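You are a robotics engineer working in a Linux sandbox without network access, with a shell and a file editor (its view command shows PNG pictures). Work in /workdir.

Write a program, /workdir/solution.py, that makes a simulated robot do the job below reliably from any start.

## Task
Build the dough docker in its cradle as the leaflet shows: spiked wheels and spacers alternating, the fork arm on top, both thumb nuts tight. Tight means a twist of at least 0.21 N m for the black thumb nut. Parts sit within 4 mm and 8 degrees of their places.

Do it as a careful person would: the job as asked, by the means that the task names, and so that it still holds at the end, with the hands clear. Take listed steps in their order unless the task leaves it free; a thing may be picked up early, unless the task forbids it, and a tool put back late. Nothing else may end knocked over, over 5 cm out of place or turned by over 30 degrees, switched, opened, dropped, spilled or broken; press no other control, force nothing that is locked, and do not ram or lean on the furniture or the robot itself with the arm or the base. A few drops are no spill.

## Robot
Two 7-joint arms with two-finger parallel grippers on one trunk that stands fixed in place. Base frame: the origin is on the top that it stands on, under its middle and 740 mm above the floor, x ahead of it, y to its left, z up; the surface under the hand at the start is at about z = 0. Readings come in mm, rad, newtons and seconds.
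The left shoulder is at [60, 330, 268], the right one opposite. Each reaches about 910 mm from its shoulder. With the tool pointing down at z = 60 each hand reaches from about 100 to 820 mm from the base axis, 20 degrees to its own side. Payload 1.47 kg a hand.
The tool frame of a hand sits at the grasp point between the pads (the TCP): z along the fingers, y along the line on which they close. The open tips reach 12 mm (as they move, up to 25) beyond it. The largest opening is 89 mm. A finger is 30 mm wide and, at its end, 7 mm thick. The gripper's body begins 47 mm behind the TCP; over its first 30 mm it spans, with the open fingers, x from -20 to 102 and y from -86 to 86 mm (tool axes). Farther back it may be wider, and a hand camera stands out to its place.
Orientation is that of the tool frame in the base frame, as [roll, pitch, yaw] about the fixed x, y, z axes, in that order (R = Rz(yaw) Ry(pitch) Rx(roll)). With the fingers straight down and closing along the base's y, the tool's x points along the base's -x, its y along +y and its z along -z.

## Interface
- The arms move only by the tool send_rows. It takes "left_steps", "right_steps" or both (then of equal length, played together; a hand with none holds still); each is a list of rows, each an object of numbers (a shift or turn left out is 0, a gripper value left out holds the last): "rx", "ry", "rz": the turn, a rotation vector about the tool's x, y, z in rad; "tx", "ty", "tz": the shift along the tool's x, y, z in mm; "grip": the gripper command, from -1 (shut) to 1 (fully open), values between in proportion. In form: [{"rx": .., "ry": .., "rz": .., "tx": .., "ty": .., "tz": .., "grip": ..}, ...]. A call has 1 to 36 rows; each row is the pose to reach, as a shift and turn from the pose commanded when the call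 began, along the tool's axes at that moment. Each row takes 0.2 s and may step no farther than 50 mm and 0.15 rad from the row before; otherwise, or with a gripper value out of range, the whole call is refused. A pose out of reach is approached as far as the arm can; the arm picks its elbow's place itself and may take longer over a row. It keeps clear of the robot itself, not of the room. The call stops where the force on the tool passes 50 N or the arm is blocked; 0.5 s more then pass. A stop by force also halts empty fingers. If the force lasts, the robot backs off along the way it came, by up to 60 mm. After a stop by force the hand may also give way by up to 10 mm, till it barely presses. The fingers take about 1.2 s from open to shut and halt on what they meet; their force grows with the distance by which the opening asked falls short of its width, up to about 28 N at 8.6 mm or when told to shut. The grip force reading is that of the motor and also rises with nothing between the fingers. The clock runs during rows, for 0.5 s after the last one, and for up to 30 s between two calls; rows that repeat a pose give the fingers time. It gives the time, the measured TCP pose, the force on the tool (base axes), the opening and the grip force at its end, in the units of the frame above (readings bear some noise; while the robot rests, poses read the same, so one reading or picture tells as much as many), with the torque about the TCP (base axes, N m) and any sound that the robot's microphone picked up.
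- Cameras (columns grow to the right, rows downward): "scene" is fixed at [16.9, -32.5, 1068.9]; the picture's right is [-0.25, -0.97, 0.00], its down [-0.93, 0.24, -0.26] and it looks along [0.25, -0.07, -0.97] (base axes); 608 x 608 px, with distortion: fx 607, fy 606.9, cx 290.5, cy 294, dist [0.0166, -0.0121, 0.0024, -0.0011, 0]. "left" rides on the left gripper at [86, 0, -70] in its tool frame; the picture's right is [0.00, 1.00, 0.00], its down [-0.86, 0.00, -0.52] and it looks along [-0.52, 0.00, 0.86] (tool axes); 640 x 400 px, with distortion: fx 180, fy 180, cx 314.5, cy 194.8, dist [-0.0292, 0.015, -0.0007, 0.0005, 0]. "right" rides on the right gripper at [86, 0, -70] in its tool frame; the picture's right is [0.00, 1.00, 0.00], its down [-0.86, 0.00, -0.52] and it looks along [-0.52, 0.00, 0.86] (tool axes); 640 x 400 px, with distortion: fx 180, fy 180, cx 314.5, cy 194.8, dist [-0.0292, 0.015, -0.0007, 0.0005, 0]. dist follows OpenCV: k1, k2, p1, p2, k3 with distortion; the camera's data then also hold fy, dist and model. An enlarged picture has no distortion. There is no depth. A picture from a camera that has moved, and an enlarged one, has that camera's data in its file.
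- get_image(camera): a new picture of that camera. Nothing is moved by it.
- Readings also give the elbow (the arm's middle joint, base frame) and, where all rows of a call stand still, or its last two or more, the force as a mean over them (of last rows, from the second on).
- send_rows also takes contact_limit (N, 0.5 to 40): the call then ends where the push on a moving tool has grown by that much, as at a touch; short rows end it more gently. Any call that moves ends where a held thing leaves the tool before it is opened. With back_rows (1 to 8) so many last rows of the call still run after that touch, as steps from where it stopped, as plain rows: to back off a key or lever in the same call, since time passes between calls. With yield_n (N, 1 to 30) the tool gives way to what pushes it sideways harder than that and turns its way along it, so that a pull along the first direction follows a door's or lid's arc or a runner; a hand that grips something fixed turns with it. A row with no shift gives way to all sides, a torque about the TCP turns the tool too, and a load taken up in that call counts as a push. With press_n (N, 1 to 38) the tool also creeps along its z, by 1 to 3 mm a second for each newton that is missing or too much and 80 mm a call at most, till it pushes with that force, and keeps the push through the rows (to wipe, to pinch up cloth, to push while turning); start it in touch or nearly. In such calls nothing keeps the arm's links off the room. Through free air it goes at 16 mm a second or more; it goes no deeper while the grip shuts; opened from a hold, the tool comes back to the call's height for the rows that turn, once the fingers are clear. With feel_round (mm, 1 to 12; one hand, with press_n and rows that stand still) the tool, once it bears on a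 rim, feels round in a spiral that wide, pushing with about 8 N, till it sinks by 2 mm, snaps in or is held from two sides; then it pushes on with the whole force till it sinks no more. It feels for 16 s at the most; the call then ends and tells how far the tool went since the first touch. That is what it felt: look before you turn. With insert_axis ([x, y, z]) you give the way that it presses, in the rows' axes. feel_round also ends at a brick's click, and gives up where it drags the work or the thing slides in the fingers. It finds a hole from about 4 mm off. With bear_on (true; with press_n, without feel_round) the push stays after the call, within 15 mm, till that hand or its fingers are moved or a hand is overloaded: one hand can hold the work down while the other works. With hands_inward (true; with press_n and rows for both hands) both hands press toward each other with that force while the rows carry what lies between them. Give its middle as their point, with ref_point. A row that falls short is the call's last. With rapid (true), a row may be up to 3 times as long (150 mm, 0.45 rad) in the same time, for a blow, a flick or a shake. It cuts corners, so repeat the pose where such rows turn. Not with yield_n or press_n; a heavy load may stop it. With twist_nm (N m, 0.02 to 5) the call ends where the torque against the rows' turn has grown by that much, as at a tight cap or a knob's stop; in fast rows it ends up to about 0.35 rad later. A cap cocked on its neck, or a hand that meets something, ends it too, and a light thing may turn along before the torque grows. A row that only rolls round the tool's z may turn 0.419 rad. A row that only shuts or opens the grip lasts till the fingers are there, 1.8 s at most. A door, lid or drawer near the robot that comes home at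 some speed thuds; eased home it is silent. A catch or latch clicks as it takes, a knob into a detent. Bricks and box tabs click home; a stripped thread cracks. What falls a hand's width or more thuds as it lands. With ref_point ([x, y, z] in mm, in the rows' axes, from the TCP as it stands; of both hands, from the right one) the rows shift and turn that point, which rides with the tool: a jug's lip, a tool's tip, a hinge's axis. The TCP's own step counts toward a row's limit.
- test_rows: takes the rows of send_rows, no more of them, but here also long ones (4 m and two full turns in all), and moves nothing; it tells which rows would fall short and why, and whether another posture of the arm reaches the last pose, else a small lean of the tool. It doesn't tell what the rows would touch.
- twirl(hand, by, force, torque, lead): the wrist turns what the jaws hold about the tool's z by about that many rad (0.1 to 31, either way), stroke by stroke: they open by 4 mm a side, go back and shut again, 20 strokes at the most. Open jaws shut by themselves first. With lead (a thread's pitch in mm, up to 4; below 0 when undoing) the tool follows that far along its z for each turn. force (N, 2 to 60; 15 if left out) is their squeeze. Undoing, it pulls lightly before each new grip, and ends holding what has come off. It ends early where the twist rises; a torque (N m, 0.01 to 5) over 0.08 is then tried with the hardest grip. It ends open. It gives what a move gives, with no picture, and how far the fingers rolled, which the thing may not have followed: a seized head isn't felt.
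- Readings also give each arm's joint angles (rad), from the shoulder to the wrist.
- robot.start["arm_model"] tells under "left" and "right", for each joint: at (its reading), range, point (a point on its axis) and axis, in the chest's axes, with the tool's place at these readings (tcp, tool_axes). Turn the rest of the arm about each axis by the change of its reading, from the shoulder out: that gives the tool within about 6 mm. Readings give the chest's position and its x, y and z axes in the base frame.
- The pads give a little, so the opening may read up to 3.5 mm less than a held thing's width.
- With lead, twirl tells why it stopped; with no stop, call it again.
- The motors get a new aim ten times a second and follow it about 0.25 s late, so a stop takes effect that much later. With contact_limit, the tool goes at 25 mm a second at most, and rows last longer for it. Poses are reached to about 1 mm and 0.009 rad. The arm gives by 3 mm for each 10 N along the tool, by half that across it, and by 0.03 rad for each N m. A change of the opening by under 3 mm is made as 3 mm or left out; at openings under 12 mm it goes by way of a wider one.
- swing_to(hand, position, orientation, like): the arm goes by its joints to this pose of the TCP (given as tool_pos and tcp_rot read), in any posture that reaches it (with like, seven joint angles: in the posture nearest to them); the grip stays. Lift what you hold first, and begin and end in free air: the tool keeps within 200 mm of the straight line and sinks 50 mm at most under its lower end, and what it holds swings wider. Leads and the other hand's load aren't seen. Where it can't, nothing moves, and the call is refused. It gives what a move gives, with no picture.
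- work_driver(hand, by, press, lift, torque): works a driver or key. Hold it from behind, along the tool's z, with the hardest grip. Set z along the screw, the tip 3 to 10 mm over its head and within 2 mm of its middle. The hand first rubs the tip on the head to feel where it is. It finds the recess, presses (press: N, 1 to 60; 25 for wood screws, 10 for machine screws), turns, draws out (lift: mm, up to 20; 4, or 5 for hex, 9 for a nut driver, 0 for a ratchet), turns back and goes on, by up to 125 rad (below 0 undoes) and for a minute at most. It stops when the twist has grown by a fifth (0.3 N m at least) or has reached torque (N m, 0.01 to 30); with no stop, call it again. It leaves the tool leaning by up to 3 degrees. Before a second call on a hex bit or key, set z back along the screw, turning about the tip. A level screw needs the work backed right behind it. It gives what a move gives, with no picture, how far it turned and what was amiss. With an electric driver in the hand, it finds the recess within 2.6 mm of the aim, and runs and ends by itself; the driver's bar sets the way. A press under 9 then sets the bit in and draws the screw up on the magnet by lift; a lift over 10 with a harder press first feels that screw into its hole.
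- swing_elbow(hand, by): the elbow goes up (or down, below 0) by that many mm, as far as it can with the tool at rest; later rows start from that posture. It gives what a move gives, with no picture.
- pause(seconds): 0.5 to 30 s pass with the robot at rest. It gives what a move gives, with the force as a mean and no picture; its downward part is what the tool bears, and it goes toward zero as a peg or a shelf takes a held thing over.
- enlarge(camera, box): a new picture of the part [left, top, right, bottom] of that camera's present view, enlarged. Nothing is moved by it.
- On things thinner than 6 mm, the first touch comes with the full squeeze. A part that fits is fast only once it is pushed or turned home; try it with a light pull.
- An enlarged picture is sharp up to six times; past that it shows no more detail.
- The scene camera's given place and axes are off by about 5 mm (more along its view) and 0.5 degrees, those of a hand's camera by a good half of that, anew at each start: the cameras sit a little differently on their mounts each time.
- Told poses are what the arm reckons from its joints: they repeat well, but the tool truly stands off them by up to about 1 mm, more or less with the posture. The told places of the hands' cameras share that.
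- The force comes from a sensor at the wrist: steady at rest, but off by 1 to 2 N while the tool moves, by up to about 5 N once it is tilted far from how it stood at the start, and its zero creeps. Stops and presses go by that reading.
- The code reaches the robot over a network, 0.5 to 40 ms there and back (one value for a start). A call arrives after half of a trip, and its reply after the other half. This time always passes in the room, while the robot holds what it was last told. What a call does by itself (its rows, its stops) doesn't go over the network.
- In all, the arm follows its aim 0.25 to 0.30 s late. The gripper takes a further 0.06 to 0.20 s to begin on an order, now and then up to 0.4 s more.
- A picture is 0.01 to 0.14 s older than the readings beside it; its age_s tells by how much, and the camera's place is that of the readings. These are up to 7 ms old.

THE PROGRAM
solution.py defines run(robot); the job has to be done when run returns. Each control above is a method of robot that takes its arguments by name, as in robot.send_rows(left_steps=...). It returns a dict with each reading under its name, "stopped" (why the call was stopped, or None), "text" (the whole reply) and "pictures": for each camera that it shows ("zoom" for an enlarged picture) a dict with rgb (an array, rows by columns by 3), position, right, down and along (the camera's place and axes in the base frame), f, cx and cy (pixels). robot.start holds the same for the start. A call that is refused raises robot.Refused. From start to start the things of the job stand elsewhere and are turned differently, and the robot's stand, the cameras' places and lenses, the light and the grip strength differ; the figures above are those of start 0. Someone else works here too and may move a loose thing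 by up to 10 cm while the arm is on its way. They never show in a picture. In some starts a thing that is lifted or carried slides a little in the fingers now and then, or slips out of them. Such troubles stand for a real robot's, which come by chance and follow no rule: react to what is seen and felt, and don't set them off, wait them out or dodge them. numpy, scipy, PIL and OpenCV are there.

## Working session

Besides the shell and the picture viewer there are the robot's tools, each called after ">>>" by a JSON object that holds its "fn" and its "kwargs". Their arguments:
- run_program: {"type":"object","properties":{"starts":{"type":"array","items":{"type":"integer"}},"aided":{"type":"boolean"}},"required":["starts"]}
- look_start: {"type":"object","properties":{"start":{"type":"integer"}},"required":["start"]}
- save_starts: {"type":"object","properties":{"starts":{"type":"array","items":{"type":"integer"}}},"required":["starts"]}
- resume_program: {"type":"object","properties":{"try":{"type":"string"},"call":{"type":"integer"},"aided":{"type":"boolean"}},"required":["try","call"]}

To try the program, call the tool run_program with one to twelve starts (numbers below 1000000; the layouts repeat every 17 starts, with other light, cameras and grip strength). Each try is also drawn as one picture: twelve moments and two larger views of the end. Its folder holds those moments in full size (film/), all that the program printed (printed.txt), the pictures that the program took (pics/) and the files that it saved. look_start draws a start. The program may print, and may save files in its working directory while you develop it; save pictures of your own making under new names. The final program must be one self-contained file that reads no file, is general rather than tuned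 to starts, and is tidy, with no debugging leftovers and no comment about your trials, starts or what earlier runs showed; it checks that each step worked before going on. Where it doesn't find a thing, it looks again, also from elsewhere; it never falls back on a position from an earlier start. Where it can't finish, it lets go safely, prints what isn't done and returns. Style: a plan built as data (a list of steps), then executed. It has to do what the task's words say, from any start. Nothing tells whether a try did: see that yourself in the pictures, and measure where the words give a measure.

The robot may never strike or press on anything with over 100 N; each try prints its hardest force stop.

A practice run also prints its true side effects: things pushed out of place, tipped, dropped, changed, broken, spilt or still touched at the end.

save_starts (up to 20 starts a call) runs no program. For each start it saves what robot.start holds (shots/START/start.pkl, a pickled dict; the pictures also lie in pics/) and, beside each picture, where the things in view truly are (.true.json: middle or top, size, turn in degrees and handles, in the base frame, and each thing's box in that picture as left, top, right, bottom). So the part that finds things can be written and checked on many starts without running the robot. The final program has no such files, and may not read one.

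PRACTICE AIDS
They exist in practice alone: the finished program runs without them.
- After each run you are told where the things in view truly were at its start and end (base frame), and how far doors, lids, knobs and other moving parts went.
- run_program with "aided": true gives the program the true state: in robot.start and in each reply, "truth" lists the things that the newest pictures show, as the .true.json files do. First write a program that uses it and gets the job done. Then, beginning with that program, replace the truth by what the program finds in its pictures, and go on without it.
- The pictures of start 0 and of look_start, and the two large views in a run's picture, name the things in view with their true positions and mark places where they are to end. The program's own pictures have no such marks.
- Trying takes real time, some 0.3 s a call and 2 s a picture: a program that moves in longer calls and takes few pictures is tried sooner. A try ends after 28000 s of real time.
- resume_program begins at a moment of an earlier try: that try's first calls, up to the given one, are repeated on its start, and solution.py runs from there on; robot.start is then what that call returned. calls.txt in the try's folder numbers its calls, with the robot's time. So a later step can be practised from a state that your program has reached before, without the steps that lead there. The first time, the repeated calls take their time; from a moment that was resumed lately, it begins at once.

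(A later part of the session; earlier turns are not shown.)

>>> {"fn": "run_program", "kwargs": {"starts": [2,3,4,5,8,12,13,14]}}

```text
start 2: the program ran to its end; ended at 2739 s after 1216 calls; force stops 0; side effects: docker wheel1 is still touched; picture: runs/035_start2/film.png
truly, at the start (base frame, mm): docker cradle middle [338.0, -102.0, 56.0], turned -113.0 degrees; docker frame middle [470.0, -365.0, 95.0], turned -90.0 degrees; spiked wheel middle [455.0, 120.0, 31.0], turned -90.0 degrees; spacer middle [488.0, -24.0, 19.0], turned 39.0 degrees; spiked wheel middle [455.0, 208.0, 31.0], turned -90.0 degrees; spacer middle [347.0, -434.0, 19.0], turned 180.0 degrees; spiked wheel middle [455.0, 296.0, 31.0], turned -90.0 degrees; spacer middle [325.0, -323.0, 19.0], turned -31.0 degrees; spiked wheel middle [365.0, 120.0, 31.0], turned -90.0 degrees; spacer middle [222.0, -339.0, 19.0], turned 160.0 degrees; spiked wheel middle [365.0, 208.0, 31.0], turned -90.0 degrees; spacer middle [247.0, -456.0, 19.0], turned -166.0 degrees; spiked wheel middle [365.0, 296.0, 31.0], turned -90.0 degrees; spacer middle [276.0, -290.0, 19.0], turned 78.0 degrees; spiked wheel middle [275.0, 120.0, 31.0], turned -90.0 degrees; fork arm middle [411.0, -360.0, 29.0], turned -90.0 degrees
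truly, at the end (base frame, mm): docker cradle middle [338.0, -102.0, 56.0], turned -113.0 degrees; docker frame middle [329.0, -119.0, 100.0], turned -113.0 degrees; spiked wheel middle [363.0, -41.0, 77.0], turned -85.0 degrees; spacer middle [362.0, -40.0, 86.0], turned -180.0 degrees; spiked wheel middle [213.0, -459.0, 364.0], turned 123.0 degrees; spiked wheel middle [362.0, -40.0, 133.0], turned 127.0 degrees; spiked wheel middle [362.0, -41.0, 39.0], turned -26.0 degrees; spacer middle [363.0, -40.0, 142.0], turned 137.0 degrees; spiked wheel middle [363.0, -41.0, 95.0], turned 8.0 degrees; spiked wheel middle [363.0, -41.0, 114.0], turned -143.0 degrees; spiked wheel middle [363.0, -41.0, 58.0], turned 126.0 degrees; fork arm middle [411.0, -360.0, 29.0], turned -90.0 degrees; black thumb nut middle [225.0, 281.0, 23.0], turned -166.0 degrees; black thumb nut middle [289.0, 307.0, 23.0], turned -175.0 degrees; checked napkin middle [348.0, 602.0, 21.0], its own corners [[456.0, 661.0, 1.0], [396.0, 523.0, 1.0], [374.0, 563.0, 29.0], [213.0, 710.0, 1.0]], 27% lying open; frame rack middle [443.0, -352.0, 46.0], turned -90.0 degrees
Trouble with the spiked wheel 1 on the axle: the spiked wheel slipped out of the fingers (dev).
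Trouble with the spacer 1 on the axle: the spacer slipped out of the fingers (dev).
Trouble with the spiked wheel 2 on the axle: the spiked wheel slipped out of the fingers (dev).
Trouble with the spacer 2 on the axle: the spacer slipped out of the fingers (dev).
Trouble with the spacer 2 on the axle: the fingers shut to 0 mm, which is not the spacer.
Trouble with the spiked wheel 3 on the axle: the spiked wheel slipped out of the fingers (dev).
Trouble with the spacer 3 on the axle: the spacer slipped out of the fingers (dev).
Trouble with the spiked wheel 4 on the axle: the spiked wheel slipped out of the fingers (dev).
Trouble with the spacer 4 on the axle: the spacer slipped out of the fingers (dev).
Trouble with the spiked wheel 5 on the axle: the spiked wheel slipped out of the fingers (dev).
Trouble with the spacer 5 on the axle: the spacer slipped out of the fingers (dev).
Trouble with the spiked wheel 6 on the axle: the spiked wheel slipped out of the fingers (dev).
Trouble with the spacer 6 on the axle: the spacer slipped out of the fingers (dev).
Trouble with the spiked wheel 7 on the axle: the fingers shut to 43 mm, which is not the spiked wheel.
Trouble with the spiked wheel 7 on the axle: the right hand fell short of its aim.
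Trouble with the spiked wheel 7 on the axle: the right hand met something on its way.
Trouble with the spiked wheel 7 on the axle: the spiked wheel is not to be seen.
Trouble with the spiked wheel 7 on the axle: the spiked wheel is not to be seen.
Trouble with the spiked wheel 7 on the axle: the spiked wheel is not to be seen.
Not done: spiked wheel 7 on the axle; fork arm on the studs; thumb nut tight on the axle; thumb nut tight on the post.

start 3: the program ran to its end; ended at 2275 s after 1055 calls; force stops 0; side effects: docker wheel2 is still touched; picture: runs/035_start3/film.png
truly, at the start (base frame, mm): docker cradle middle [342.0, -207.0, 56.0], turned 45.0 degrees; docker frame middle [470.0, -515.0, 95.0], turned -90.0 degrees; spiked wheel middle [455.0, -30.0, 31.0], turned -90.0 degrees; spacer middle [504.0, -341.0, 19.0], turned -174.0 degrees; spiked wheel middle [455.0, 58.0, 31.0], turned -90.0 degrees; spacer middle [350.0, -482.0, 19.0], turned -90.0 degrees; spiked wheel middle [455.0, 146.0, 31.0], turned -90.0 degrees; spacer middle [352.0, -621.0, 19.0], turned 113.0 degrees; spiked wheel middle [365.0, -30.0, 31.0], turned -90.0 degrees; spacer middle [221.0, -454.0, 19.0], turned 148.0 degrees; spiked wheel middle [365.0, 58.0, 31.0], turned -90.0 degrees; spacer middle [221.0, -596.0, 19.0], turned 103.0 degrees; spiked wheel middle [365.0, 146.0, 31.0], turned -90.0 degrees; spacer middle [275.0, -435.0, 19.0], turned -165.0 degrees; spiked wheel middle [275.0, -30.0, 31.0], turned -90.0 degrees; fork arm middle [411.0, -510.0, 29.0], turned -90.0 degrees
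truly, at the end (base frame, mm): docker cradle middle [342.0, -207.0, 56.0], turned 45.0 degrees; docker frame middle [355.0, -193.0, 100.0], turned 45.0 degrees; spiked wheel middle [296.0, -254.0, 58.0], turned -78.0 degrees; spacer middle [227.0, -306.0, 19.0], turned -160.0 degrees; spiked wheel middle [296.0, -253.0, 77.0], turned -133.0 degrees; spiked wheel middle [414.0, -76.0, 41.0], turned 158.0 degrees; spacer middle [53.0, -22.0, 12.0], turned -68.0 degrees; spiked wheel middle [179.0, -483.0, 12.0], turned -133.0 degrees; spacer middle [296.0, -253.0, 105.0], turned -152.0 degrees; spiked wheel middle [249.0, -284.0, 28.0], turned -137.0 degrees; spiked wheel middle [295.0, -253.0, 95.0], turned -15.0 degrees; spiked wheel middle [295.0, -253.0, 39.0], turned -137.0 degrees; fork arm middle [411.0, -510.0, 29.0], turned -90.0 degrees; black thumb nut middle [206.0, 36.0, 23.0], turned -140.0 degrees; black thumb nut middle [219.0, 159.0, 23.0], turned -98.0 degrees; peg rack middle [410.0, 58.0, 24.0], turned -90.0 degrees
Trouble with the spiked wheel 1 on the axle: the spiked wheel slipped out of the fingers (dev).
Trouble with the spacer 1 on the axle: the spacer slipped out of the fingers (dev).
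Trouble with the spiked wheel 2 on the axle: the spiked wheel slipped out of the fingers (dev).
Trouble with the spacer 2 on the axle: the spacer slipped out of the fingers (dev).
Trouble with the spacer 2 on the axle: the fingers shut to 0 mm, which is not the spacer.
Trouble with the spiked wheel 3 on the axle: the spiked wheel slipped out of the fingers (dev).
Trouble with the spacer 3 on the axle: the spacer slipped out of the fingers (dev).
Trouble with the spiked wheel 4 on the axle: the spiked wheel slipped out of the fingers (dev).
Trouble with the spacer 4 on the axle: the spacer slipped out of the fingers (dev).
Trouble with the spiked wheel 5 on the axle: the spiked wheel slipped out of the fingers (dev).
Trouble with the spiked wheel 5 on the axle: the fingers shut to 45 mm, which is not the spiked wheel.
Trouble with the spiked wheel 5 on the axle: the right hand fell short of its aim.
Trouble with the spiked wheel 5 on the axle: the right hand fell short of its aim.
Trouble with the spiked wheel 5 on the axle: the right arm was stopped: stopped (right hand): the held thing left the tool; the commanded pose is now the measured one.
Trouble with the spiked wheel 5 on the axle: the right hand fell short of its aim.
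Trouble in withdrawing: the right hand fell short of its aim.
Not done: spiked wheel 5 on the axle; spacer 5 on the axle; spiked wheel 6 on the axle; spacer 6 on the axle; spiked wheel 7 on the axle; fork arm on the studs; thumb nut tight on the axle; thumb nut tight on the post.

start 4: the program ran to its end; ended at 2177 s after 863 calls; force stops 0; side effects: none; picture: runs/035_start4/film.png
truly, at the start (base frame, mm): docker cradle middle [340.0, -153.0, 56.0], turned -54.0 degrees; docker frame middle [420.0, -465.0, 95.0], turned -90.0 degrees; spiked wheel middle [405.0, 20.0, 31.0], turned -90.0 degrees; spacer middle [284.0, -371.0, 19.0], turned -112.0 degrees; spiked wheel middle [405.0, 108.0, 31.0], turned -90.0 degrees; spacer middle [303.0, -574.0, 19.0], turned 8.0 degrees; spiked wheel middle [405.0, 196.0, 31.0], turned -90.0 degrees; spacer middle [300.0, -494.0, 19.0], turned -90.0 degrees; spiked wheel middle [315.0, 20.0, 31.0], turned -90.0 degrees; spacer middle [196.0, -406.0, 19.0], turned -137.0 degrees; spiked wheel middle [315.0, 108.0, 31.0], turned -90.0 degrees; spacer middle [156.0, -528.0, 19.0], turned -121.0 degrees; spiked wheel middle [315.0, 196.0, 31.0], turned -90.0 degrees; spacer middle [229.0, -547.0, 19.0], turned 8.0 degrees; spiked wheel middle [225.0, 20.0, 31.0], turned -90.0 degrees; fork arm middle [361.0, -460.0, 29.0], turned -90.0 degrees
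truly, at the end (base frame, mm): docker cradle middle [340.0, -153.0, 56.0], turned -54.0 degrees; docker frame middle [351.0, -169.0, 100.0], turned -54.0 degrees; spiked wheel middle [300.0, -101.0, 39.0], turned -139.0 degrees; spiked wheel middle [300.0, -101.0, 77.0], turned -139.0 degrees; spiked wheel middle [300.0, -101.0, 114.0], turned 37.0 degrees; spiked wheel middle [235.0, -107.0, 26.0], turned -109.0 degrees; spiked wheel middle [300.0, -101.0, 133.0], turned 96.0 degrees; spacer middle [300.0, -100.0, 142.0], turned 113.0 degrees; spiked wheel middle [300.0, -101.0, 95.0], turned -178.0 degrees; spiked wheel middle [300.0, -101.0, 58.0], turned 41.0 degrees; fork arm middle [361.0, -460.0, 29.0], turned -90.0 degrees; black thumb nut middle [240.0, 113.0, 23.0], turned 38.0 degrees; black thumb nut middle [213.0, 216.0, 23.0], turned -32.0 degrees; checked napkin middle [298.0, 502.0, 21.0], its own corners [[406.0, 561.0, 1.0], [346.0, 423.0, 1.0], [324.0, 463.0, 29.0], [163.0, 610.0, 1.0]], 27% lying open; frame rack middle [393.0, -452.0, 46.0], turned -90.0 degrees
Trouble with the frame in the cradle: the right hand met something on its way.
Trouble with the spiked wheel 1 on the axle: the spiked wheel slipped out of the fingers (dev).
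Trouble with the spacer 1 on the axle: the fingers shut to 0 mm, which is not the spacer.
Trouble with the spacer 1 on the axle: the spacer slipped out of the fingers (dev).
Trouble with the spiked wheel 2 on the axle: the spiked wheel slipped out of the fingers (dev).
Trouble with the spacer 2 on the axle: the spacer slipped out of the fingers (dev).
Trouble with the spiked wheel 3 on the axle: the spiked wheel slipped out of the fingers (dev).
Trouble with the spacer 3 on the axle: the spacer slipped out of the fingers (dev).
Trouble with the spiked wheel 4 on the axle: the spiked wheel slipped out of the fingers (dev).
Trouble with the spacer 4 on the axle: the spacer slipped out of the fingers (dev).
Trouble with the spiked wheel 5 on the axle: the spiked wheel slipped out of the fingers (dev).
Trouble with the spacer 5 on the axle: the spacer slipped out of the fingers (dev).
Trouble with the spiked wheel 6 on the axle: the spiked wheel is no longer where it was.
Trouble with the spiked wheel 6 on the axle: the spiked wheel slipped out of the fingers (dev).
Trouble with the spacer 6 on the axle: the spacer slipped out of the fingers (dev).
Trouble with the spiked wheel 7 on the axle: neither hand can get hold of the spiked wheel.
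Trouble with the spiked wheel 7 on the axle: neither hand can get hold of the spiked wheel.
Trouble with the spiked wheel 7 on the axle: neither hand can get hold of the spiked wheel.
Trouble with the spiked wheel 7 on the axle: neither hand can get hold of the spiked wheel.
Trouble with the spiked wheel 7 on the axle: neither hand can get hold of the spiked wheel.
Trouble with the spiked wheel 7 on the axle: neither hand can get hold of the spiked wheel.
Not done: spiked wheel 7 on the axle; fork arm on the studs; thumb nut tight on the axle; thumb nut tight on the post.

start 5: the program ran to its end; ended at 2855 s after 1111 calls; force stops 0; side effects: none; picture: runs/035_start5/film.png
truly, at the start (base frame, mm): docker cradle middle [327.0, -173.0, 56.0], turned 101.0 degrees; docker frame middle [420.0, -465.0, 95.0], turned -90.0 degrees; spiked wheel middle [405.0, 20.0, 31.0], turned -90.0 degrees; spacer middle [460.0, -301.0, 19.0], turned -34.0 degrees; spiked wheel middle [405.0, 108.0, 31.0], turned -90.0 degrees; spacer middle [300.0, -432.0, 19.0], turned -90.0 degrees; spiked wheel middle [405.0, 196.0, 31.0], turned -90.0 degrees; spacer middle [297.0, -534.0, 19.0], turned -170.0 degrees; spiked wheel middle [315.0, 20.0, 31.0], turned -90.0 degrees; spacer middle [230.0, -505.0, 19.0], turned 81.0 degrees; spiked wheel middle [315.0, 108.0, 31.0], turned -90.0 degrees; spacer middle [147.0, -434.0, 19.0], turned -122.0 degrees; spiked wheel middle [315.0, 196.0, 31.0], turned -90.0 degrees; spacer middle [234.0, -573.0, 19.0], turned -26.0 degrees; spiked wheel middle [225.0, 20.0, 31.0], turned -90.0 degrees; fork arm middle [361.0, -460.0, 29.0], turned -90.0 degrees
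truly, at the end (base frame, mm): docker cradle middle [327.0, -173.0, 56.0], turned 101.0 degrees; docker frame middle [323.0, -153.0, 100.0], turned 101.0 degrees; spiked wheel middle [340.0, -236.0, 39.0], turned -77.0 degrees; spacer middle [340.0, -236.0, 142.0], turned 107.0 degrees; spiked wheel middle [340.0, -236.0, 114.0], turned -18.0 degrees; spiked wheel middle [340.0, -237.0, 95.0], turned -138.0 degrees; spiked wheel middle [340.0, -237.0, 152.0], turned -48.0 degrees; spiked wheel middle [340.0, -237.0, 58.0], turned -79.0 degrees; spiked wheel middle [340.0, -237.0, 77.0], turned -108.0 degrees; spiked wheel middle [340.0, -236.0, 133.0], turned 16.0 degrees; fork arm middle [335.0, -208.0, 163.0], turned 101.0 degrees; black thumb nut middle [328.0, -178.0, 175.0], turned -16.0 degrees; black thumb nut middle [340.0, -237.0, 175.0], turned 142.0 degrees; checked napkin middle [298.0, 502.0, 21.0], its own corners [[406.0, 561.0, 1.0], [346.0, 423.0, 1.0], [324.0, 463.0, 29.0], [163.0, 610.0, 1.0]], 27% lying open; frame rack middle [393.0, -452.0, 46.0], turned -90.0 degrees
Trouble with the spiked wheel 1 on the axle: the spiked wheel slipped out of the fingers (dev).
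Trouble with the spacer 1 on the axle: the spacer slipped out of the fingers (dev).
Trouble with the spiked wheel 2 on the axle: the spiked wheel slipped out of the fingers (dev).
Trouble with the spacer 2 on the axle: the spacer slipped out of the fingers (dev).
Trouble with the spiked wheel 3 on the axle: the spiked wheel slipped out of the fingers (dev).
Trouble with the spacer 3 on the axle: the spacer slipped out of the fingers (dev).
Trouble with the spiked wheel 4 on the axle: the spiked wheel slipped out of the fingers (dev).
Trouble with the spacer 4 on the axle: the spacer slipped out of the fingers (dev).
Trouble with the spiked wheel 5 on the axle: the spiked wheel slipped out of the fingers (dev).
Trouble with the spacer 5 on the axle: the spacer slipped out of the fingers (dev).
Trouble with the spiked wheel 6 on the axle: the spiked wheel slipped out of the fingers (dev).
Trouble with the spacer 6 on the axle: the spacer slipped out of the fingers (dev).
Trouble with the spiked wheel 7 on the axle: the spiked wheel slipped out of the fingers (dev).
Trouble with the fork arm on the studs: the fork arm slipped out of the fingers (dev).
Trouble with the thumb nut tight on the axle: the thumb nut slipped out of the fingers (dev).
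Trouble with the thumb nut tight on the post: the thumb nut slipped out of the fingers (dev).
The dough docker is built.

start 8: the program ran to its end; ended at 1523 s after 656 calls; force stops 0; side effects: none; picture: runs/035_start8/film.png
truly, at the start (base frame, mm): docker cradle middle [305.0, -185.0, 56.0], turned -90.0 degrees; docker frame middle [420.0, -465.0, 95.0], turned -90.0 degrees; spiked wheel middle [405.0, 20.0, 31.0], turned -90.0 degrees; spacer middle [411.0, -139.0, 19.0], turned 94.0 degrees; spiked wheel middle [405.0, 108.0, 31.0], turned -90.0 degrees; spacer middle [300.0, -432.0, 19.0], turned -90.0 degrees; spiked wheel middle [405.0, 196.0, 31.0], turned -90.0 degrees; spacer middle [300.0, -494.0, 19.0], turned -90.0 degrees; spiked wheel middle [315.0, 20.0, 31.0], turned -90.0 degrees; spacer middle [180.0, -544.0, 19.0], turned -135.0 degrees; spiked wheel middle [315.0, 108.0, 31.0], turned -90.0 degrees; spacer middle [157.0, -402.0, 19.0], turned -154.0 degrees; spiked wheel middle [315.0, 196.0, 31.0], turned -90.0 degrees; spacer middle [250.0, -587.0, 19.0], turned -178.0 degrees; spiked wheel middle [225.0, 20.0, 31.0], turned -90.0 degrees; fork arm middle [361.0, -460.0, 29.0], turned -90.0 degrees
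truly, at the end (base frame, mm): docker cradle middle [305.0, -185.0, 56.0], turned -90.0 degrees; docker frame middle [305.0, -205.0, 100.0], turned -90.0 degrees; spiked wheel middle [303.0, -32.0, 19.0], turned -144.0 degrees; spacer middle [305.0, -120.0, 86.0], turned 60.0 degrees; spiked wheel middle [495.0, -130.0, 5.0], turned -154.0 degrees; spiked wheel middle [305.0, -120.0, 95.0], turned 120.0 degrees; spacer middle [240.0, -120.0, 19.0], turned -132.0 degrees; spiked wheel middle [255.0, -31.0, 20.0], turned -143.0 degrees; spiked wheel middle [305.0, -120.0, 58.0], turned -180.0 degrees; spacer middle [304.0, -120.0, 105.0], turned 87.0 degrees; spiked wheel middle [305.0, -120.0, 77.0], turned -120.0 degrees; spacer middle [242.0, -89.0, 19.0], turned -155.0 degrees; spiked wheel middle [305.0, -119.0, 39.0], turned 150.0 degrees; fork arm middle [361.0, -460.0, 29.0], turned -90.0 degrees; black thumb nut middle [149.0, 234.0, 23.0], turned -161.0 degrees; black thumb nut middle [207.0, 241.0, 23.0], turned 98.0 degrees
Trouble with the spiked wheel 1 on the axle: the spiked wheel slipped out of the fingers (dev).
Trouble with the spacer 1 on the axle: the spacer slipped out of the fingers (dev).
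Trouble with the spiked wheel 2 on the axle: the spiked wheel slipped out of the fingers (dev).
Trouble with the spacer 2 on the axle: the fingers shut to 0 mm, which is not the spacer.
Trouble with the spacer 2 on the axle: the spacer slipped out of the fingers (dev).
Trouble with the spiked wheel 3 on the axle: the spiked wheel slipped out of the fingers (dev).
Trouble with the spacer 3 on the axle: the spacer slipped out of the fingers (dev).
Trouble with the spiked wheel 4 on the axle: the spiked wheel slipped out of the fingers (dev).
Trouble with the spacer 4 on the axle: the spacer slipped out of the fingers (dev).
Trouble with the spiked wheel 5 on the axle: the fingers shut to 33 mm, which is not the spiked wheel.
Trouble with the spiked wheel 5 on the axle: the right hand fell short of its aim.
Trouble with the spiked wheel 5 on the axle: the right hand fell short of its aim.
Trouble with the spiked wheel 5 on the axle: the right hand met something on its way.
Trouble with the spiked wheel 5 on the axle: the spiked wheel is no longer where it was.
Trouble with the spiked wheel 5 on the axle: the fingers shut to 0 mm, which is not the spiked wheel.
Not done: spiked wheel 5 on the axle; spacer 5 on the axle; spiked wheel 6 on the axle; spacer 6 on the axle; spiked wheel 7 on the axle; fork arm on the studs; thumb nut tight on the axle; thumb nut tight on the post.

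start 12: the program ran to its end; ended at 4259 s after 2080 calls; force stops 0; side effects: none; picture: runs/035_start12/film.png
truly, at the start (base frame, mm): docker cradle middle [324.0, -185.0, 56.0], turned 177.0 degrees; docker frame middle [420.0, -465.0, 95.0], turned -90.0 degrees; spiked wheel middle [405.0, 20.0, 31.0], turned -90.0 degrees; spacer middle [388.0, -314.0, 19.0], turned -99.0 degrees; spiked wheel middle [405.0, 108.0, 31.0], turned -90.0 degrees; spacer middle [289.0, -426.0, 19.0], turned 47.0 degrees; spiked wheel middle [405.0, 196.0, 31.0], turned -90.0 degrees; spacer middle [309.0, -541.0, 19.0], turned 11.0 degrees; spiked wheel middle [315.0, 20.0, 31.0], turned -90.0 degrees; spacer middle [193.0, -481.0, 19.0], turned -128.0 degrees; spiked wheel middle [315.0, 108.0, 31.0], turned -90.0 degrees; spacer middle [173.0, -379.0, 19.0], turned 54.0 degrees; spiked wheel middle [315.0, 196.0, 31.0], turned -90.0 degrees; spacer middle [214.0, -427.0, 19.0], turned -108.0 degrees; spiked wheel middle [225.0, 20.0, 31.0], turned -90.0 degrees; fork arm middle [361.0, -460.0, 29.0], turned -90.0 degrees
truly, at the end (base frame, mm): 
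Trouble with the spiked wheel 1 on the axle: the spiked wheel slipped out of the fingers (dev).
Trouble with the spacer 1 on the axle: the fingers shut to 0 mm, which is not the spacer.
Trouble with the spacer 1 on the axle: the spacer slipped out of the fingers (dev).
Trouble with the spiked wheel 2 on the axle: the spiked wheel slipped out of the fingers (dev).
Trouble with the spacer 2 on the axle: the spacer slipped out of the fingers (dev).
Trouble with the spiked wheel 3 on the axle: the spiked wheel slipped out of the fingers (dev).
Trouble with the spacer 3 on the axle: the spacer slipped out of the fingers.
Trouble with the spiked wheel 4 on the axle: the spiked wheel slipped out of the fingers (dev).
Trouble with the spacer 4 on the axle: the spacer slipped out of the fingers (dev).
Trouble with the spiked wheel 5 on the axle: the spiked wheel slipped out of the fingers (dev).
Trouble with the spiked wheel 5 on the axle: the fingers shut to 0 mm, which is not the spiked wheel.
Trouble with the spacer 5 on the axle: the spacer slipped out of the fingers (dev).
Trouble with the spiked wheel 6 on the axle: the spiked wheel slipped out of the fingers (dev).
Trouble with the spacer 6 on the axle: the spacer is not to be seen.
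Trouble with the spacer 6 on the axle: the spacer is not to be seen.
Trouble with the spacer 6 on the axle: the spacer is not to be seen.
Trouble with the spacer 6 on the axle: the spacer is not to be seen.
Trouble with the spacer 6 on the axle: the spacer is not to be seen.
Trouble with the spacer 6 on the axle: the spacer is not to be seen.
Not done: spacer 6 on the axle; spiked wheel 7 on the axle; fork arm on the studs; thumb nut tight on the axle; thumb nut tight on the post.

start 13: the program ran to its end; ended at 2193 s after 948 calls; force stops 0; side effects: none; picture: runs/035_start13/film.png
truly, at the start (base frame, mm): docker cradle middle [296.0, -193.0, 56.0], turned 140.0 degrees; docker frame middle [420.0, -465.0, 95.0], turned -90.0 degrees; spiked wheel middle [405.0, 20.0, 31.0], turned -90.0 degrees; spacer middle [300.0, -370.0, 19.0], turned -90.0 degrees; spiked wheel middle [405.0, 108.0, 31.0], turned -90.0 degrees; spacer middle [289.0, -568.0, 19.0], turned 118.0 degrees; spiked wheel middle [405.0, 196.0, 31.0], turned -90.0 degrees; spacer middle [308.0, -428.0, 19.0], turned -148.0 degrees; spiked wheel middle [315.0, 20.0, 31.0], turned -90.0 degrees; spacer middle [171.0, -552.0, 19.0], turned -111.0 degrees; spiked wheel middle [315.0, 108.0, 31.0], turned -90.0 degrees; spacer middle [150.0, -478.0, 19.0], turned -130.0 degrees; spiked wheel middle [315.0, 196.0, 31.0], turned -90.0 degrees; spacer middle [193.0, -420.0, 19.0], turned -55.0 degrees; spiked wheel middle [225.0, 20.0, 31.0], turned -90.0 degrees; fork arm middle [361.0, -460.0, 29.0], turned -90.0 degrees
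truly, at the end (base frame, mm): docker cradle middle [297.0, -193.0, 56.0], turned 140.0 degrees; docker frame middle [282.0, -181.0, 100.0], turned 140.0 degrees; spiked wheel middle [346.0, -236.0, 58.0], turned -40.0 degrees; spacer middle [388.0, -259.0, 28.0], turned 14.0 degrees; spiked wheel middle [420.0, -314.0, 19.0], turned -29.0 degrees; spiked wheel middle [346.0, -236.0, 114.0], turned -161.0 degrees; spiked wheel middle [384.0, -326.0, 23.0], turned 101.0 degrees; spiked wheel middle [346.0, -236.0, 77.0], turned -127.0 degrees; spacer middle [347.0, -236.0, 124.0], turned -39.0 degrees; spiked wheel middle [346.0, -236.0, 95.0], turned -78.0 degrees; spiked wheel middle [346.0, -236.0, 39.0], turned -70.0 degrees; fork arm middle [361.0, -460.0, 29.0], turned -90.0 degrees; black thumb nut middle [194.0, 234.0, 23.0], turned -125.0 degrees; black thumb nut middle [244.0, 154.0, 23.0], turned 26.0 degrees; checked napkin middle [298.0, 502.0, 21.0], its own corners [[406.0, 560.0, 1.0], [346.0, 423.0, 1.0], [324.0, 463.0, 29.0], [163.0, 610.0, 1.0]], 27% lying open; frame rack middle [393.0, -453.0, 46.0], turned -90.0 degrees
Trouble with the spiked wheel 1 on the axle: the spiked wheel slipped out of the fingers (dev).
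Trouble with the spacer 1 on the axle: the spacer slipped out of the fingers (dev).
Trouble with the spiked wheel 2 on the axle: the spiked wheel slipped out of the fingers (dev).
Trouble with the spacer 2 on the axle: the spacer slipped out of the fingers (dev).
Trouble with the spiked wheel 3 on the axle: the spiked wheel slipped out of the fingers (dev).
Trouble with the spacer 3 on the axle: the spacer slipped out of the fingers (dev).
Trouble with the spiked wheel 4 on the axle: the spiked wheel slipped out of the fingers (dev).
Trouble with the spacer 4 on the axle: the fingers shut to 0 mm, which is not the spacer.
Trouble with the spacer 4 on the axle: the spacer slipped out of the fingers (dev).
Trouble with the spiked wheel 5 on the axle: the spiked wheel slipped out of the fingers (dev).
Trouble with the spacer 5 on the axle: the spacer slipped out of the fingers (dev).
Trouble with the spiked wheel 6 on the axle: the spiked wheel is no longer where it was.
Trouble with the spiked wheel 6 on the axle: the right hand met something on its way down.
Trouble with the spiked wheel 6 on the axle: the right hand fell short of its aim.
Trouble with the spiked wheel 6 on the axle: the right hand fell short of its aim.
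Trouble with the spiked wheel 6 on the axle: the spiked wheel is no longer where it was.
Trouble with the spiked wheel 6 on the axle: the spiked wheel slipped out of the fingers (dev).
Not done: spiked wheel 6 on the axle; spacer 6 on the axle; spiked wheel 7 on the axle; fork arm on the studs; thumb nut tight on the axle; thumb nut tight on the post.

start 14: the program ran to its end; ended at 3489 s after 1665 calls; force stops 0; side effects: none; picture: runs/035_start14/film.png
truly, at the start (base frame, mm): docker cradle middle [357.0, -89.0, 56.0], turned 116.0 degrees; docker frame middle [420.0, -365.0, 95.0], turned -90.0 degrees; spiked wheel middle [405.0, 120.0, 31.0], turned -90.0 degrees; spacer middle [300.0, -270.0, 19.0], turned -90.0 degrees; spiked wheel middle [405.0, 208.0, 31.0], turned -90.0 degrees; spacer middle [289.0, -438.0, 19.0], turned 79.0 degrees; spiked wheel middle [405.0, 296.0, 31.0], turned -90.0 degrees; spacer middle [300.0, -394.0, 19.0], turned -90.0 degrees; spiked wheel middle [315.0, 120.0, 31.0], turned -90.0 degrees; spacer middle [245.0, -451.0, 19.0], turned 146.0 degrees; spiked wheel middle [315.0, 208.0, 31.0], turned -90.0 degrees; spacer middle [186.0, -319.0, 19.0], turned -90.0 degrees; spiked wheel middle [315.0, 296.0, 31.0], turned -90.0 degrees; spacer middle [174.0, -261.0, 19.0], turned -132.0 degrees; spiked wheel middle [225.0, 120.0, 31.0], turned -90.0 degrees; fork arm middle [361.0, -360.0, 29.0], turned -90.0 degrees
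truly, at the end (base frame, mm): docker cradle middle [357.0, -89.0, 56.0], turned 116.0 degrees; docker frame middle [349.0, -71.0, 100.0], turned 116.0 degrees; spiked wheel middle [387.0, -147.0, 39.0], turned -64.0 degrees; spiked wheel middle [387.0, -146.0, 114.0], turned 27.0 degrees; spiked wheel middle [485.0, 20.0, 22.0], turned -71.0 degrees; spiked wheel middle [428.0, -178.0, 28.0], turned -150.0 degrees; spacer middle [245.0, -451.0, 19.0], turned 146.0 degrees; spiked wheel middle [387.0, -146.0, 77.0], turned -3.0 degrees; spacer middle [387.0, -147.0, 124.0], turned -112.0 degrees; spiked wheel middle [387.0, -146.0, 95.0], turned -3.0 degrees; spiked wheel middle [386.0, -146.0, 58.0], turned -155.0 degrees; fork arm middle [361.0, -360.0, 29.0], turned -90.0 degrees; black thumb nut middle [248.0, 317.0, 23.0], turned 61.0 degrees; black thumb nut middle [176.0, 271.0, 23.0], turned -36.0 degrees; checked napkin middle [298.0, 602.0, 21.0], its own corners [[406.0, 660.0, 1.0], [346.0, 523.0, 1.0], [324.0, 563.0, 29.0], [163.0, 710.0, 1.0]], 27% lying open; frame rack middle [393.0, -353.0, 46.0], turned -90.0 degrees
Trouble with the spiked wheel 1 on the axle: the spiked wheel slipped out of the fingers (dev).
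Trouble with the spacer 1 on the axle: the spacer slipped out of the fingers (dev).
Trouble with the spiked wheel 2 on the axle: the spiked wheel slipped out of the fingers (dev).
Trouble with the spacer 2 on the axle: the spacer slipped out of the fingers (dev).
Trouble with the spiked wheel 3 on the axle: the spiked wheel slipped out of the fingers (dev).
Trouble with the spacer 3 on the axle: the spacer slipped out of the fingers (dev).
Trouble with the spiked wheel 4 on the axle: the spiked wheel slipped out of the fingers (dev).
Trouble with the spacer 4 on the axle: the spacer slipped out of the fingers (dev).
Trouble with the spiked wheel 5 on the axle: the spiked wheel slipped out of the fingers (dev).
Trouble with the spacer 5 on the axle: the spacer slipped out of the fingers (dev).
Trouble with the spiked wheel 6 on the axle: the spiked wheel slipped out of the fingers (dev).
Trouble with the spiked wheel 6 on the axle: the spiked wheel is not to be seen.
Trouble with the spiked wheel 6 on the axle: the spiked wheel is not to be seen.
Trouble with the spiked wheel 6 on the axle: the spiked wheel is not to be seen.
Trouble with the spiked wheel 6 on the axle: the spiked wheel is not to be seen.
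Trouble with the spiked wheel 6 on the axle: the spiked wheel is not to be seen.
Not done: spiked wheel 6 on the axle; spacer 6 on the axle; spiked wheel 7 on the axle; fork arm on the studs; thumb nut tight on the axle; thumb nut tight on the post.
```

```bash
cd /workdir; cat tr.sh; ./tr.sh 35 4 "met something on its way" 14 3 | cut -c1-220 | head -40
```

```text
#!/bin/bash
# tr.sh RUN START PATTERN before after [max]
grep -n -m${6:-1} -B${4:-12} -A${5:-3} -- "$3" runs/$(printf %03d $1)_start$2/trace.txt | cut -d- -f2- | sed -e "s/{'contact_limit': \([0-9]\).0}/c\1/" -e 's/stopped in row.*changed by as much.*/TOUCH/' -e 's/send_ //' -e 's/ M \[[^]]*\]//' -e 's/^[0-9]*://' | cut -c1-${W:-190}
LEVEL 0.41295583376563627 [ 0.    0.12  0.41  0.96 -0.4   1.07  0.38  0.9  -0.59 -0.05 -0.08  0.76  0.84  1.15  1.09 -0.79  1.88  0.86]
PICK right frame [ 421.03 -465.89   18.  ] heading -90 tilt 33 [-36.05   0.    81.44] 27.0
#116 283s swing l  [224.2, 468.6, 389.0] F [0.0, 0.4, -0.2] w 88.9 0.1
#117 286s swing r  [421.0, -480.9, 259.3] F [0.0, 0.2, 0.9] w 88.9 0.1
#118 288s r  [420.8, -480.9, 259.4] F [0.5, 0.0, 0.9] w 47.2 0.2
#119 enlarge right 
follow frame 0.7 [ 420.36 -465.31   18.05] by [-0.68  0.58  0.05] [-0.21  0.01  0.02]
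#120 293s r c7 [420.6, -479.6, 150.2] F [0.0, -0.1, 1.3] w 47.2 0.1
#121 enlarge right 
follow frame 0.69 [ 420.58 -465.21   18.17] by [0.22 0.1  0.13] [ 0.02  0.   -0.01]
#122 295s r c7 [420.6, -480.1, 131.1] F [-0.2, -0.2, 1.0] w 47.2 0.2
#123 298s r c5 [420.5, -479.9, 105.2] F [0.2, 0.1, 0.9] w 47.2 0.0
#124 299s r  [420.5, -480.1, 106.2] F [-1.3, 0.0, 1.9] w 26.9 27.6
#125 300s r c7 [420.5, -479.5, 115.6] F [0.0, -0.1, 1.1] w 27.6 0.0 TOUCH
>> Trouble with the frame in the cradle: the right hand met something on its way.
#126 302s r c7 [420.4, -479.9, 140.6] F [0.3, -0.1, -3.2] w 26.9 28.2
#127 304s r  [420.7, -480.1, 257.8] F [0.1, -0.1, -3.5] w 26.9 28.1
#128 305s swing r  [438.9, -213.6, 257.7] F [-0.2, -0.4, -3.1] w 26.9 28.0
```

```bash
cd /workdir && for s in 2 3 4 8 12 13; do echo "== $s"; grep -v "enlarge\|test_rows" runs/035_start$s/trace.txt | grep -B11 "shut to 0 mm, which is not the spacer" | cut -c1-190 | grep -v swing; done
```

```text
== 2
EXAMINE spacer 0.84 [255.04  10.48  19.77] yaw -74.6 tilt 0.7
PICK right spacer [255.04  10.48  18.5 ] heading -120 tilt 0 [ 0.    0.   21.88] 25.0
#426 894s send_ r  [254.8, 10.3, 252.7] F [-1.1, -0.8, -0.5] M [0.13, -0.19, -0.01] w 44.9 0.0
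follow spacer 0.96 [255.75  11.15  18.46] by [ 0.71  0.66 -0.04] [-0.    0.04 -0.  ]
#428 902s send_ r {'contact_limit': 7.0} [255.8, 10.6, 85.3] F [-1.2, -0.8, -0.3] M [0.13, -0.19, 0.0] w 44.9 0.0
follow spacer 0.94 [255.67  11.23  18.7 ] by [-0.08  0.09  0.24] [0.17 0.12 0.  ]
#430 903s send_ r {'contact_limit': 7.0} [256.0, 11.3, 66.0] F [-1.0, -0.8, -0.2] M [0.13, -0.18, 0.0] w 44.9 0.0
#431 906s send_ r {'contact_limit': 5.0} [255.8, 11.2, 40.5] F [-0.9, -0.7, -0.2] M [0.11, -0.16, -0.01] w 44.9 0.2
#432 907s send_ r  [255.8, 11.2, 40.5] F [-0.9, -0.9, -0.4] M [0.13, -0.16, 0.0] w 0.0 22.7
#433 909s send_ r  [255.8, 11.2, 40.4] F [-0.8, -0.8, -0.4] M [0.12, -0.14, 0.0] w 44.9 0.1
>> Trouble with the spacer 2 on the axle: the fingers shut to 0 mm, which is not the spacer.
== 3
EXAMINE spacer 0.86 [ 289.87 -322.36   28.17] yaw 0.5 tilt 2.7
PICK right spacer [ 221.2 -596.5   18.5] heading 120 tilt 0 [-0.   -0.   21.88] 25.0
#315 637s send_ r  [221.5, -596.7, 252.9] F [-0.2, 0.0, -0.6] M [-0.03, -0.02, 0.03] w 45.5 0.1
follow spacer 0.96 [ 221.27 -595.68   18.55] by [0.07 0.81 0.05] [0.04 0.01 0.  ]
#317 644s send_ r {'contact_limit': 7.0} [221.1, -595.8, 85.4] F [0.2, 0.2, -0.1] M [-0.05, 0.03, 0.03] w 45.5 0.2
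follow spacer 0.93 [ 221.08 -595.76   18.41] by [-0.19 -0.08 -0.13] [-0.12  0.07  0.  ]
#319 646s send_ r {'contact_limit': 7.0} [220.8, -595.8, 65.5] F [0.4, -0.1, -0.1] M [-0.03, 0.05, 0.03] w 45.5 0.0
#320 648s send_ r {'contact_limit': 5.0} [221.4, -595.6, 40.5] F [0.2, 0.1, 0.1] M [-0.04, 0.03, 0.02] w 45.5 0.1
#321 650s send_ r  [221.3, -595.5, 40.3] F [0.1, 0.0, 0.1] M [-0.04, 0.02, 0.02] w 0.0 15.9
#322 652s send_ r  [221.3, -595.5, 40.2] F [-0.1, -0.1, 0.1] M [-0.02, -0.01, 0.03] w 45.2 0.1
>> Trouble with the spacer 2 on the axle: the fingers shut to 0 mm, which is not the spacer.
== 4
CHECK spiked wheel 1 on the axle 0.76 [-0.31 -0.69  0.04] [-0.1   0.01  4.07]
PICK right spacer [ 300.68 -494.8    18.5 ] heading 150 tilt 0 [ 0.   -0.   21.88] 25.0
#181 416s send_ r  [300.9, -494.7, 253.0] F [0.2, 0.5, 0.1] M [-0.05, 0.01, 0.0] w 44.8 0.1
follow spacer 0.95 [ 300.39 -495.1    18.63] by [-0.29 -0.3   0.13] [ 0.07  0.1  -0.  ]
#183 423s send_ r {'contact_limit': 7.0} [300.6, -494.5, 85.8] F [0.3, 0.4, 0.1] M [-0.05, 0.02, 0.0] w 44.8 0.1
follow spacer 0.89 [ 300.25 -495.18   18.13] by [-0.14 -0.08 -0.5 ] [ 0.14  0.24 -0.  ]
#185 425s send_ r {'contact_limit': 7.0} [300.5, -494.9, 65.0] F [-0.2, 0.0, 0.0] M [0.01, -0.04, -0.01] w 44.8 0.0
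#186 428s send_ r {'contact_limit': 5.0} [300.7, -495.2, 40.3] F [0.1, 0.1, 0.0] M [-0.01, 0.01, -0.01] w 44.8 0.0
#187 429s send_ r  [300.6, -495.2, 40.1] F [0.5, -0.2, -0.2] M [0.03, 0.05, 0.01] w 0.0 22.8
#188 431s send_ r  [300.5, -495.2, 40.0] F [0.2, 0.2, -0.1] M [-0.03, 0.01, 0.0] w 45.1 0.1
>> Trouble with the spacer 1 on the axle: the fingers shut to 0 mm, which is not the spacer.
== 8
CHECK spiked wheel 2 on the axle 0.76 [ 0.44 -0.42 -0.04] [-0.06 -0.05  0.06]
PICK right spacer [ 300.08 -493.27   18.5 ] heading 150 tilt 0 [ 0.   -0.   21.88] 25.0
#304 635s send_ r  [299.8, -493.4, 253.3] F [-0.1, -0.6, 0.4] M [0.1, -0.02, 0.01] w 44.8 0.1
follow spacer 0.96 [ 299.58 -493.99   18.62] by [-0.49 -0.73  0.12] [ 0.11  0.07 -0.  ]
#306 642s send_ r {'contact_limit': 7.0} [299.8, -493.6, 85.6] F [-0.4, -0.5, 0.5] M [0.08, -0.07, 0.02] w 44.8 0.0
follow spacer 0.95 [ 299.77 -493.67   18.43] by [ 0.19  0.32 -0.19] [0.08 0.04 0.  ]
#308 644s send_ r {'contact_limit': 7.0} [299.6, -493.7, 65.5] F [-0.3, 0.0, 0.6] M [0.01, -0.06, 0.01] w 44.8 0.1
#309 646s send_ r {'contact_limit': 5.0} [299.5, -494.1, 40.4] F [-0.3, -0.4, 0.4] M [0.06, -0.06, 0.01] w 44.8 0.0
#310 648s send_ r  [299.5, -494.2, 40.3] F [0.0, -0.3, 0.5] M [0.05, 0.0, 0.01] w 0.0 22.5
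#311 650s send_ r  [299.5, -494.1, 40.3] F [0.0, -0.2, 0.4] M [0.03, -0.01, 0.02] w 45.1 0.2
>> Trouble with the spacer 2 on the axle: the fingers shut to 0 mm, which is not the spacer.
== 12
CHECK spiked wheel 1 on the axle 0.77 [ 0.25 -1.03  0.02] [-0.12  0.08 -5.91]
PICK right spacer [ 388.39 -314.54   18.5 ] heading 180 tilt 0 [ 0.   -0.   21.88] 25.0
#203 438s send_ r  [388.6, -314.2, 252.6] F [0.1, 0.1, -0.1] M [-0.01, 0.01, 0.0] w 44.8 0.1
follow spacer 0.97 [ 388.38 -314.77   18.63] by [-0.01 -0.23  0.13] [ 0.    0.17 -0.  ]
#205 445s send_ r {'contact_limit': 7.0} [388.4, -314.9, 86.1] F [0.2, 0.4, -0.3] M [-0.06, 0.02, 0.0] w 44.8 0.0
follow spacer 0.81 [ 388.25 -314.8    17.46] by [-0.14 -0.03 -1.18] [-0.09  0.19  0.  ]
#207 447s send_ r {'contact_limit': 7.0} [388.0, -314.8, 64.1] F [0.1, 0.6, 0.2] M [-0.08, 0.0, 0.0] w 44.8 0.1
#208 450s send_ r {'contact_limit': 5.0} [388.3, -314.9, 39.3] F [0.5, 0.5, 0.2] M [-0.06, 0.08, 0.0] w 44.8 0.0
#209 451s send_ r  [388.4, -315.0, 39.4] F [0.4, 0.1, 0.3] M [-0.01, 0.06, 0.0] w 0.0 23.0
#210 452s send_ r  [388.4, -315.0, 39.3] F [0.8, 0.1, 0.2] M [-0.01, 0.12, -0.01] w 44.8 0.0
>> Trouble with the spacer 1 on the axle: the fingers shut to 0 mm, which is not the spacer.
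== 13
CHECK spiked wheel 4 on the axle 0.67 [ 0.26 -0.33 -0.02] [-0.06  0.1  -8.26]
PICK right spacer [ 192.62 -420.13   18.5 ] heading 150 tilt 30 [12.   -0.   22.88] 25.0
#528 1157s send_ r  [193.3, -420.7, 257.9] F [0.2, 0.2, -0.5] M [-0.02, 0.09, 0.02] w 36.8 0.1
follow spacer 0.97 [ 192.1  -420.33   18.56] by [-0.52 -0.2   0.06] [-0.03  0.08  0.  ]
#531 1165s send_ r {'contact_limit': 7.0} [192.9, -420.9, 89.5] F [0.1, 0.0, -0.5] M [0.01, 0.07, 0.01] w 36.8 0.0
follow spacer 0.94 [ 191.97 -420.21   18.14] by [-0.13  0.12 -0.42] [0.17 0.38 0.  ]
#534 1166s send_ r {'contact_limit': 7.0} [192.8, -420.8, 69.4] F [0.1, 0.1, -0.3] M [0.0, 0.05, 0.01] w 36.8 0.0
#536 1169s send_ r {'contact_limit': 5.0} [193.5, -421.2, 44.2] F [0.1, 0.1, -0.2] M [-0.01, 0.04, 0.01] w 36.8 0.1
#537 1171s send_ r  [193.5, -421.2, 44.2] F [0.0, -0.1, -0.3] M [0.02, 0.03, -0.01] w 0.0 22.5
#538 1172s send_ r  [193.5, -421.2, 44.2] F [0.2, 0.1, -0.2] M [0.0, 0.06, 0.02] w 36.8 0.0
>> Trouble with the spacer 4 on the axle: the fingers shut to 0 mm, which is not the spacer.
```

```bash
cd /workdir && grep -c "shut to 0" runs/0{19,2?,32}_*/trace.txt | grep -v ":0"; for s in 2 3 4 8 12 13; do echo "== $s"; grep  "^PICK\|EXAMINE\|>>" runs/035_start$s/trace.txt | grep -B1 -A3 "shut to 0 mm, which is not the spacer" | cut -c1-150 ; done; grep -h "^PICK" runs/035_*/trace.txt | awk '{print $3}' | sort | uniq -c
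```

```text
runs/022_start18/trace.txt:1
runs/026_start34/trace.txt:2
runs/026_start43/trace.txt:1
runs/032_start67/trace.txt:1
== 2
PICK right spacer [255.04  10.48  18.5 ] heading -120 tilt 0 [ 0.    0.   21.88] 25.0
>> Trouble with the spacer 2 on the axle: the fingers shut to 0 mm, which is not the spacer.
EXAMINE spacer 0.96 [301.23  40.1   18.24] yaw -0.0 tilt 0.5
PICK right spacer [301.23  40.1   18.5 ] heading -120 tilt 0 [ 0.    0.   21.88] 25.0
PICK right spiked wheel [455.59 119.59  31.  ] heading -135 tilt 0 [ 0.   -0.   16.81] 54.7
== 3
PICK right spacer [ 221.2 -596.5   18.5] heading 120 tilt 0 [-0.   -0.   21.88] 25.0
>> Trouble with the spacer 2 on the axle: the fingers shut to 0 mm, which is not the spacer.
EXAMINE spacer 0.84 [ 306.94 -577.64   18.41] yaw 0.0 tilt 0.2
PICK right spacer [ 306.94 -577.64   18.5 ] heading 135 tilt 0 [-0.   -0.   21.88] 25.0
PICK right spiked wheel [364.91  56.99  31.  ] heading -135 tilt 0 [ 0.   -0.   16.81] 54.7
== 4
PICK right spacer [ 300.68 -494.8    18.5 ] heading 150 tilt 0 [ 0.   -0.   21.88] 25.0
>> Trouble with the spacer 1 on the axle: the fingers shut to 0 mm, which is not the spacer.
EXAMINE spacer 0.92 [ 278.2  -448.12   18.27] yaw -0.0 tilt 0.5
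PICK right spacer [ 278.2  -448.12   18.5 ] heading 150 tilt 0 [ 0.   -0.   21.88] 25.0
>> Trouble with the spacer 1 on the axle: the spacer slipped out of the fingers (dev).
== 8
PICK right spacer [ 300.08 -493.27   18.5 ] heading 150 tilt 0 [ 0.   -0.   21.88] 25.0
>> Trouble with the spacer 2 on the axle: the fingers shut to 0 mm, which is not the spacer.
EXAMINE spacer 0.95 [ 312.04 -404.21   18.23] yaw -0.0 tilt 0.5
PICK right spacer [ 312.04 -404.21   18.5 ] heading 180 tilt 0 [ 0.   -0.   21.88] 25.0
>> Trouble with the spacer 2 on the axle: the spacer slipped out of the fingers (dev).
== 12
PICK right spacer [ 388.39 -314.54   18.5 ] heading 180 tilt 0 [ 0.   -0.   21.88] 25.0
>> Trouble with the spacer 1 on the axle: the fingers shut to 0 mm, which is not the spacer.
EXAMINE spacer 0.87 [ 329.39 -275.42   19.27] yaw -0.0 tilt 0.1
PICK right spacer [ 329.39 -275.42   18.5 ] heading -165 tilt 0 [ 0.   -0.   21.88] 25.0
>> Trouble with the spacer 1 on the axle: the spacer slipped out of the fingers (dev).
== 13
PICK right spacer [ 192.62 -420.13   18.5 ] heading 150 tilt 30 [12.   -0.   22.88] 25.0
>> Trouble with the spacer 4 on the axle: the fingers shut to 0 mm, which is not the spacer.
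EXAMINE spacer 0.96 [ 239.94 -388.95   18.6 ] yaw -0.0 tilt 0.1
PICK right spacer [ 239.94 -388.95   18.5 ] heading 165 tilt 15 [10.5   0.   22.38] 25.0
EXAMINE spacer 0.9 [ 264.99 -513.12   17.67] yaw -15.2 tilt 0.5
      2 fork
      8 frame
    116 spacer
    111 spiked
      9 thumb
```

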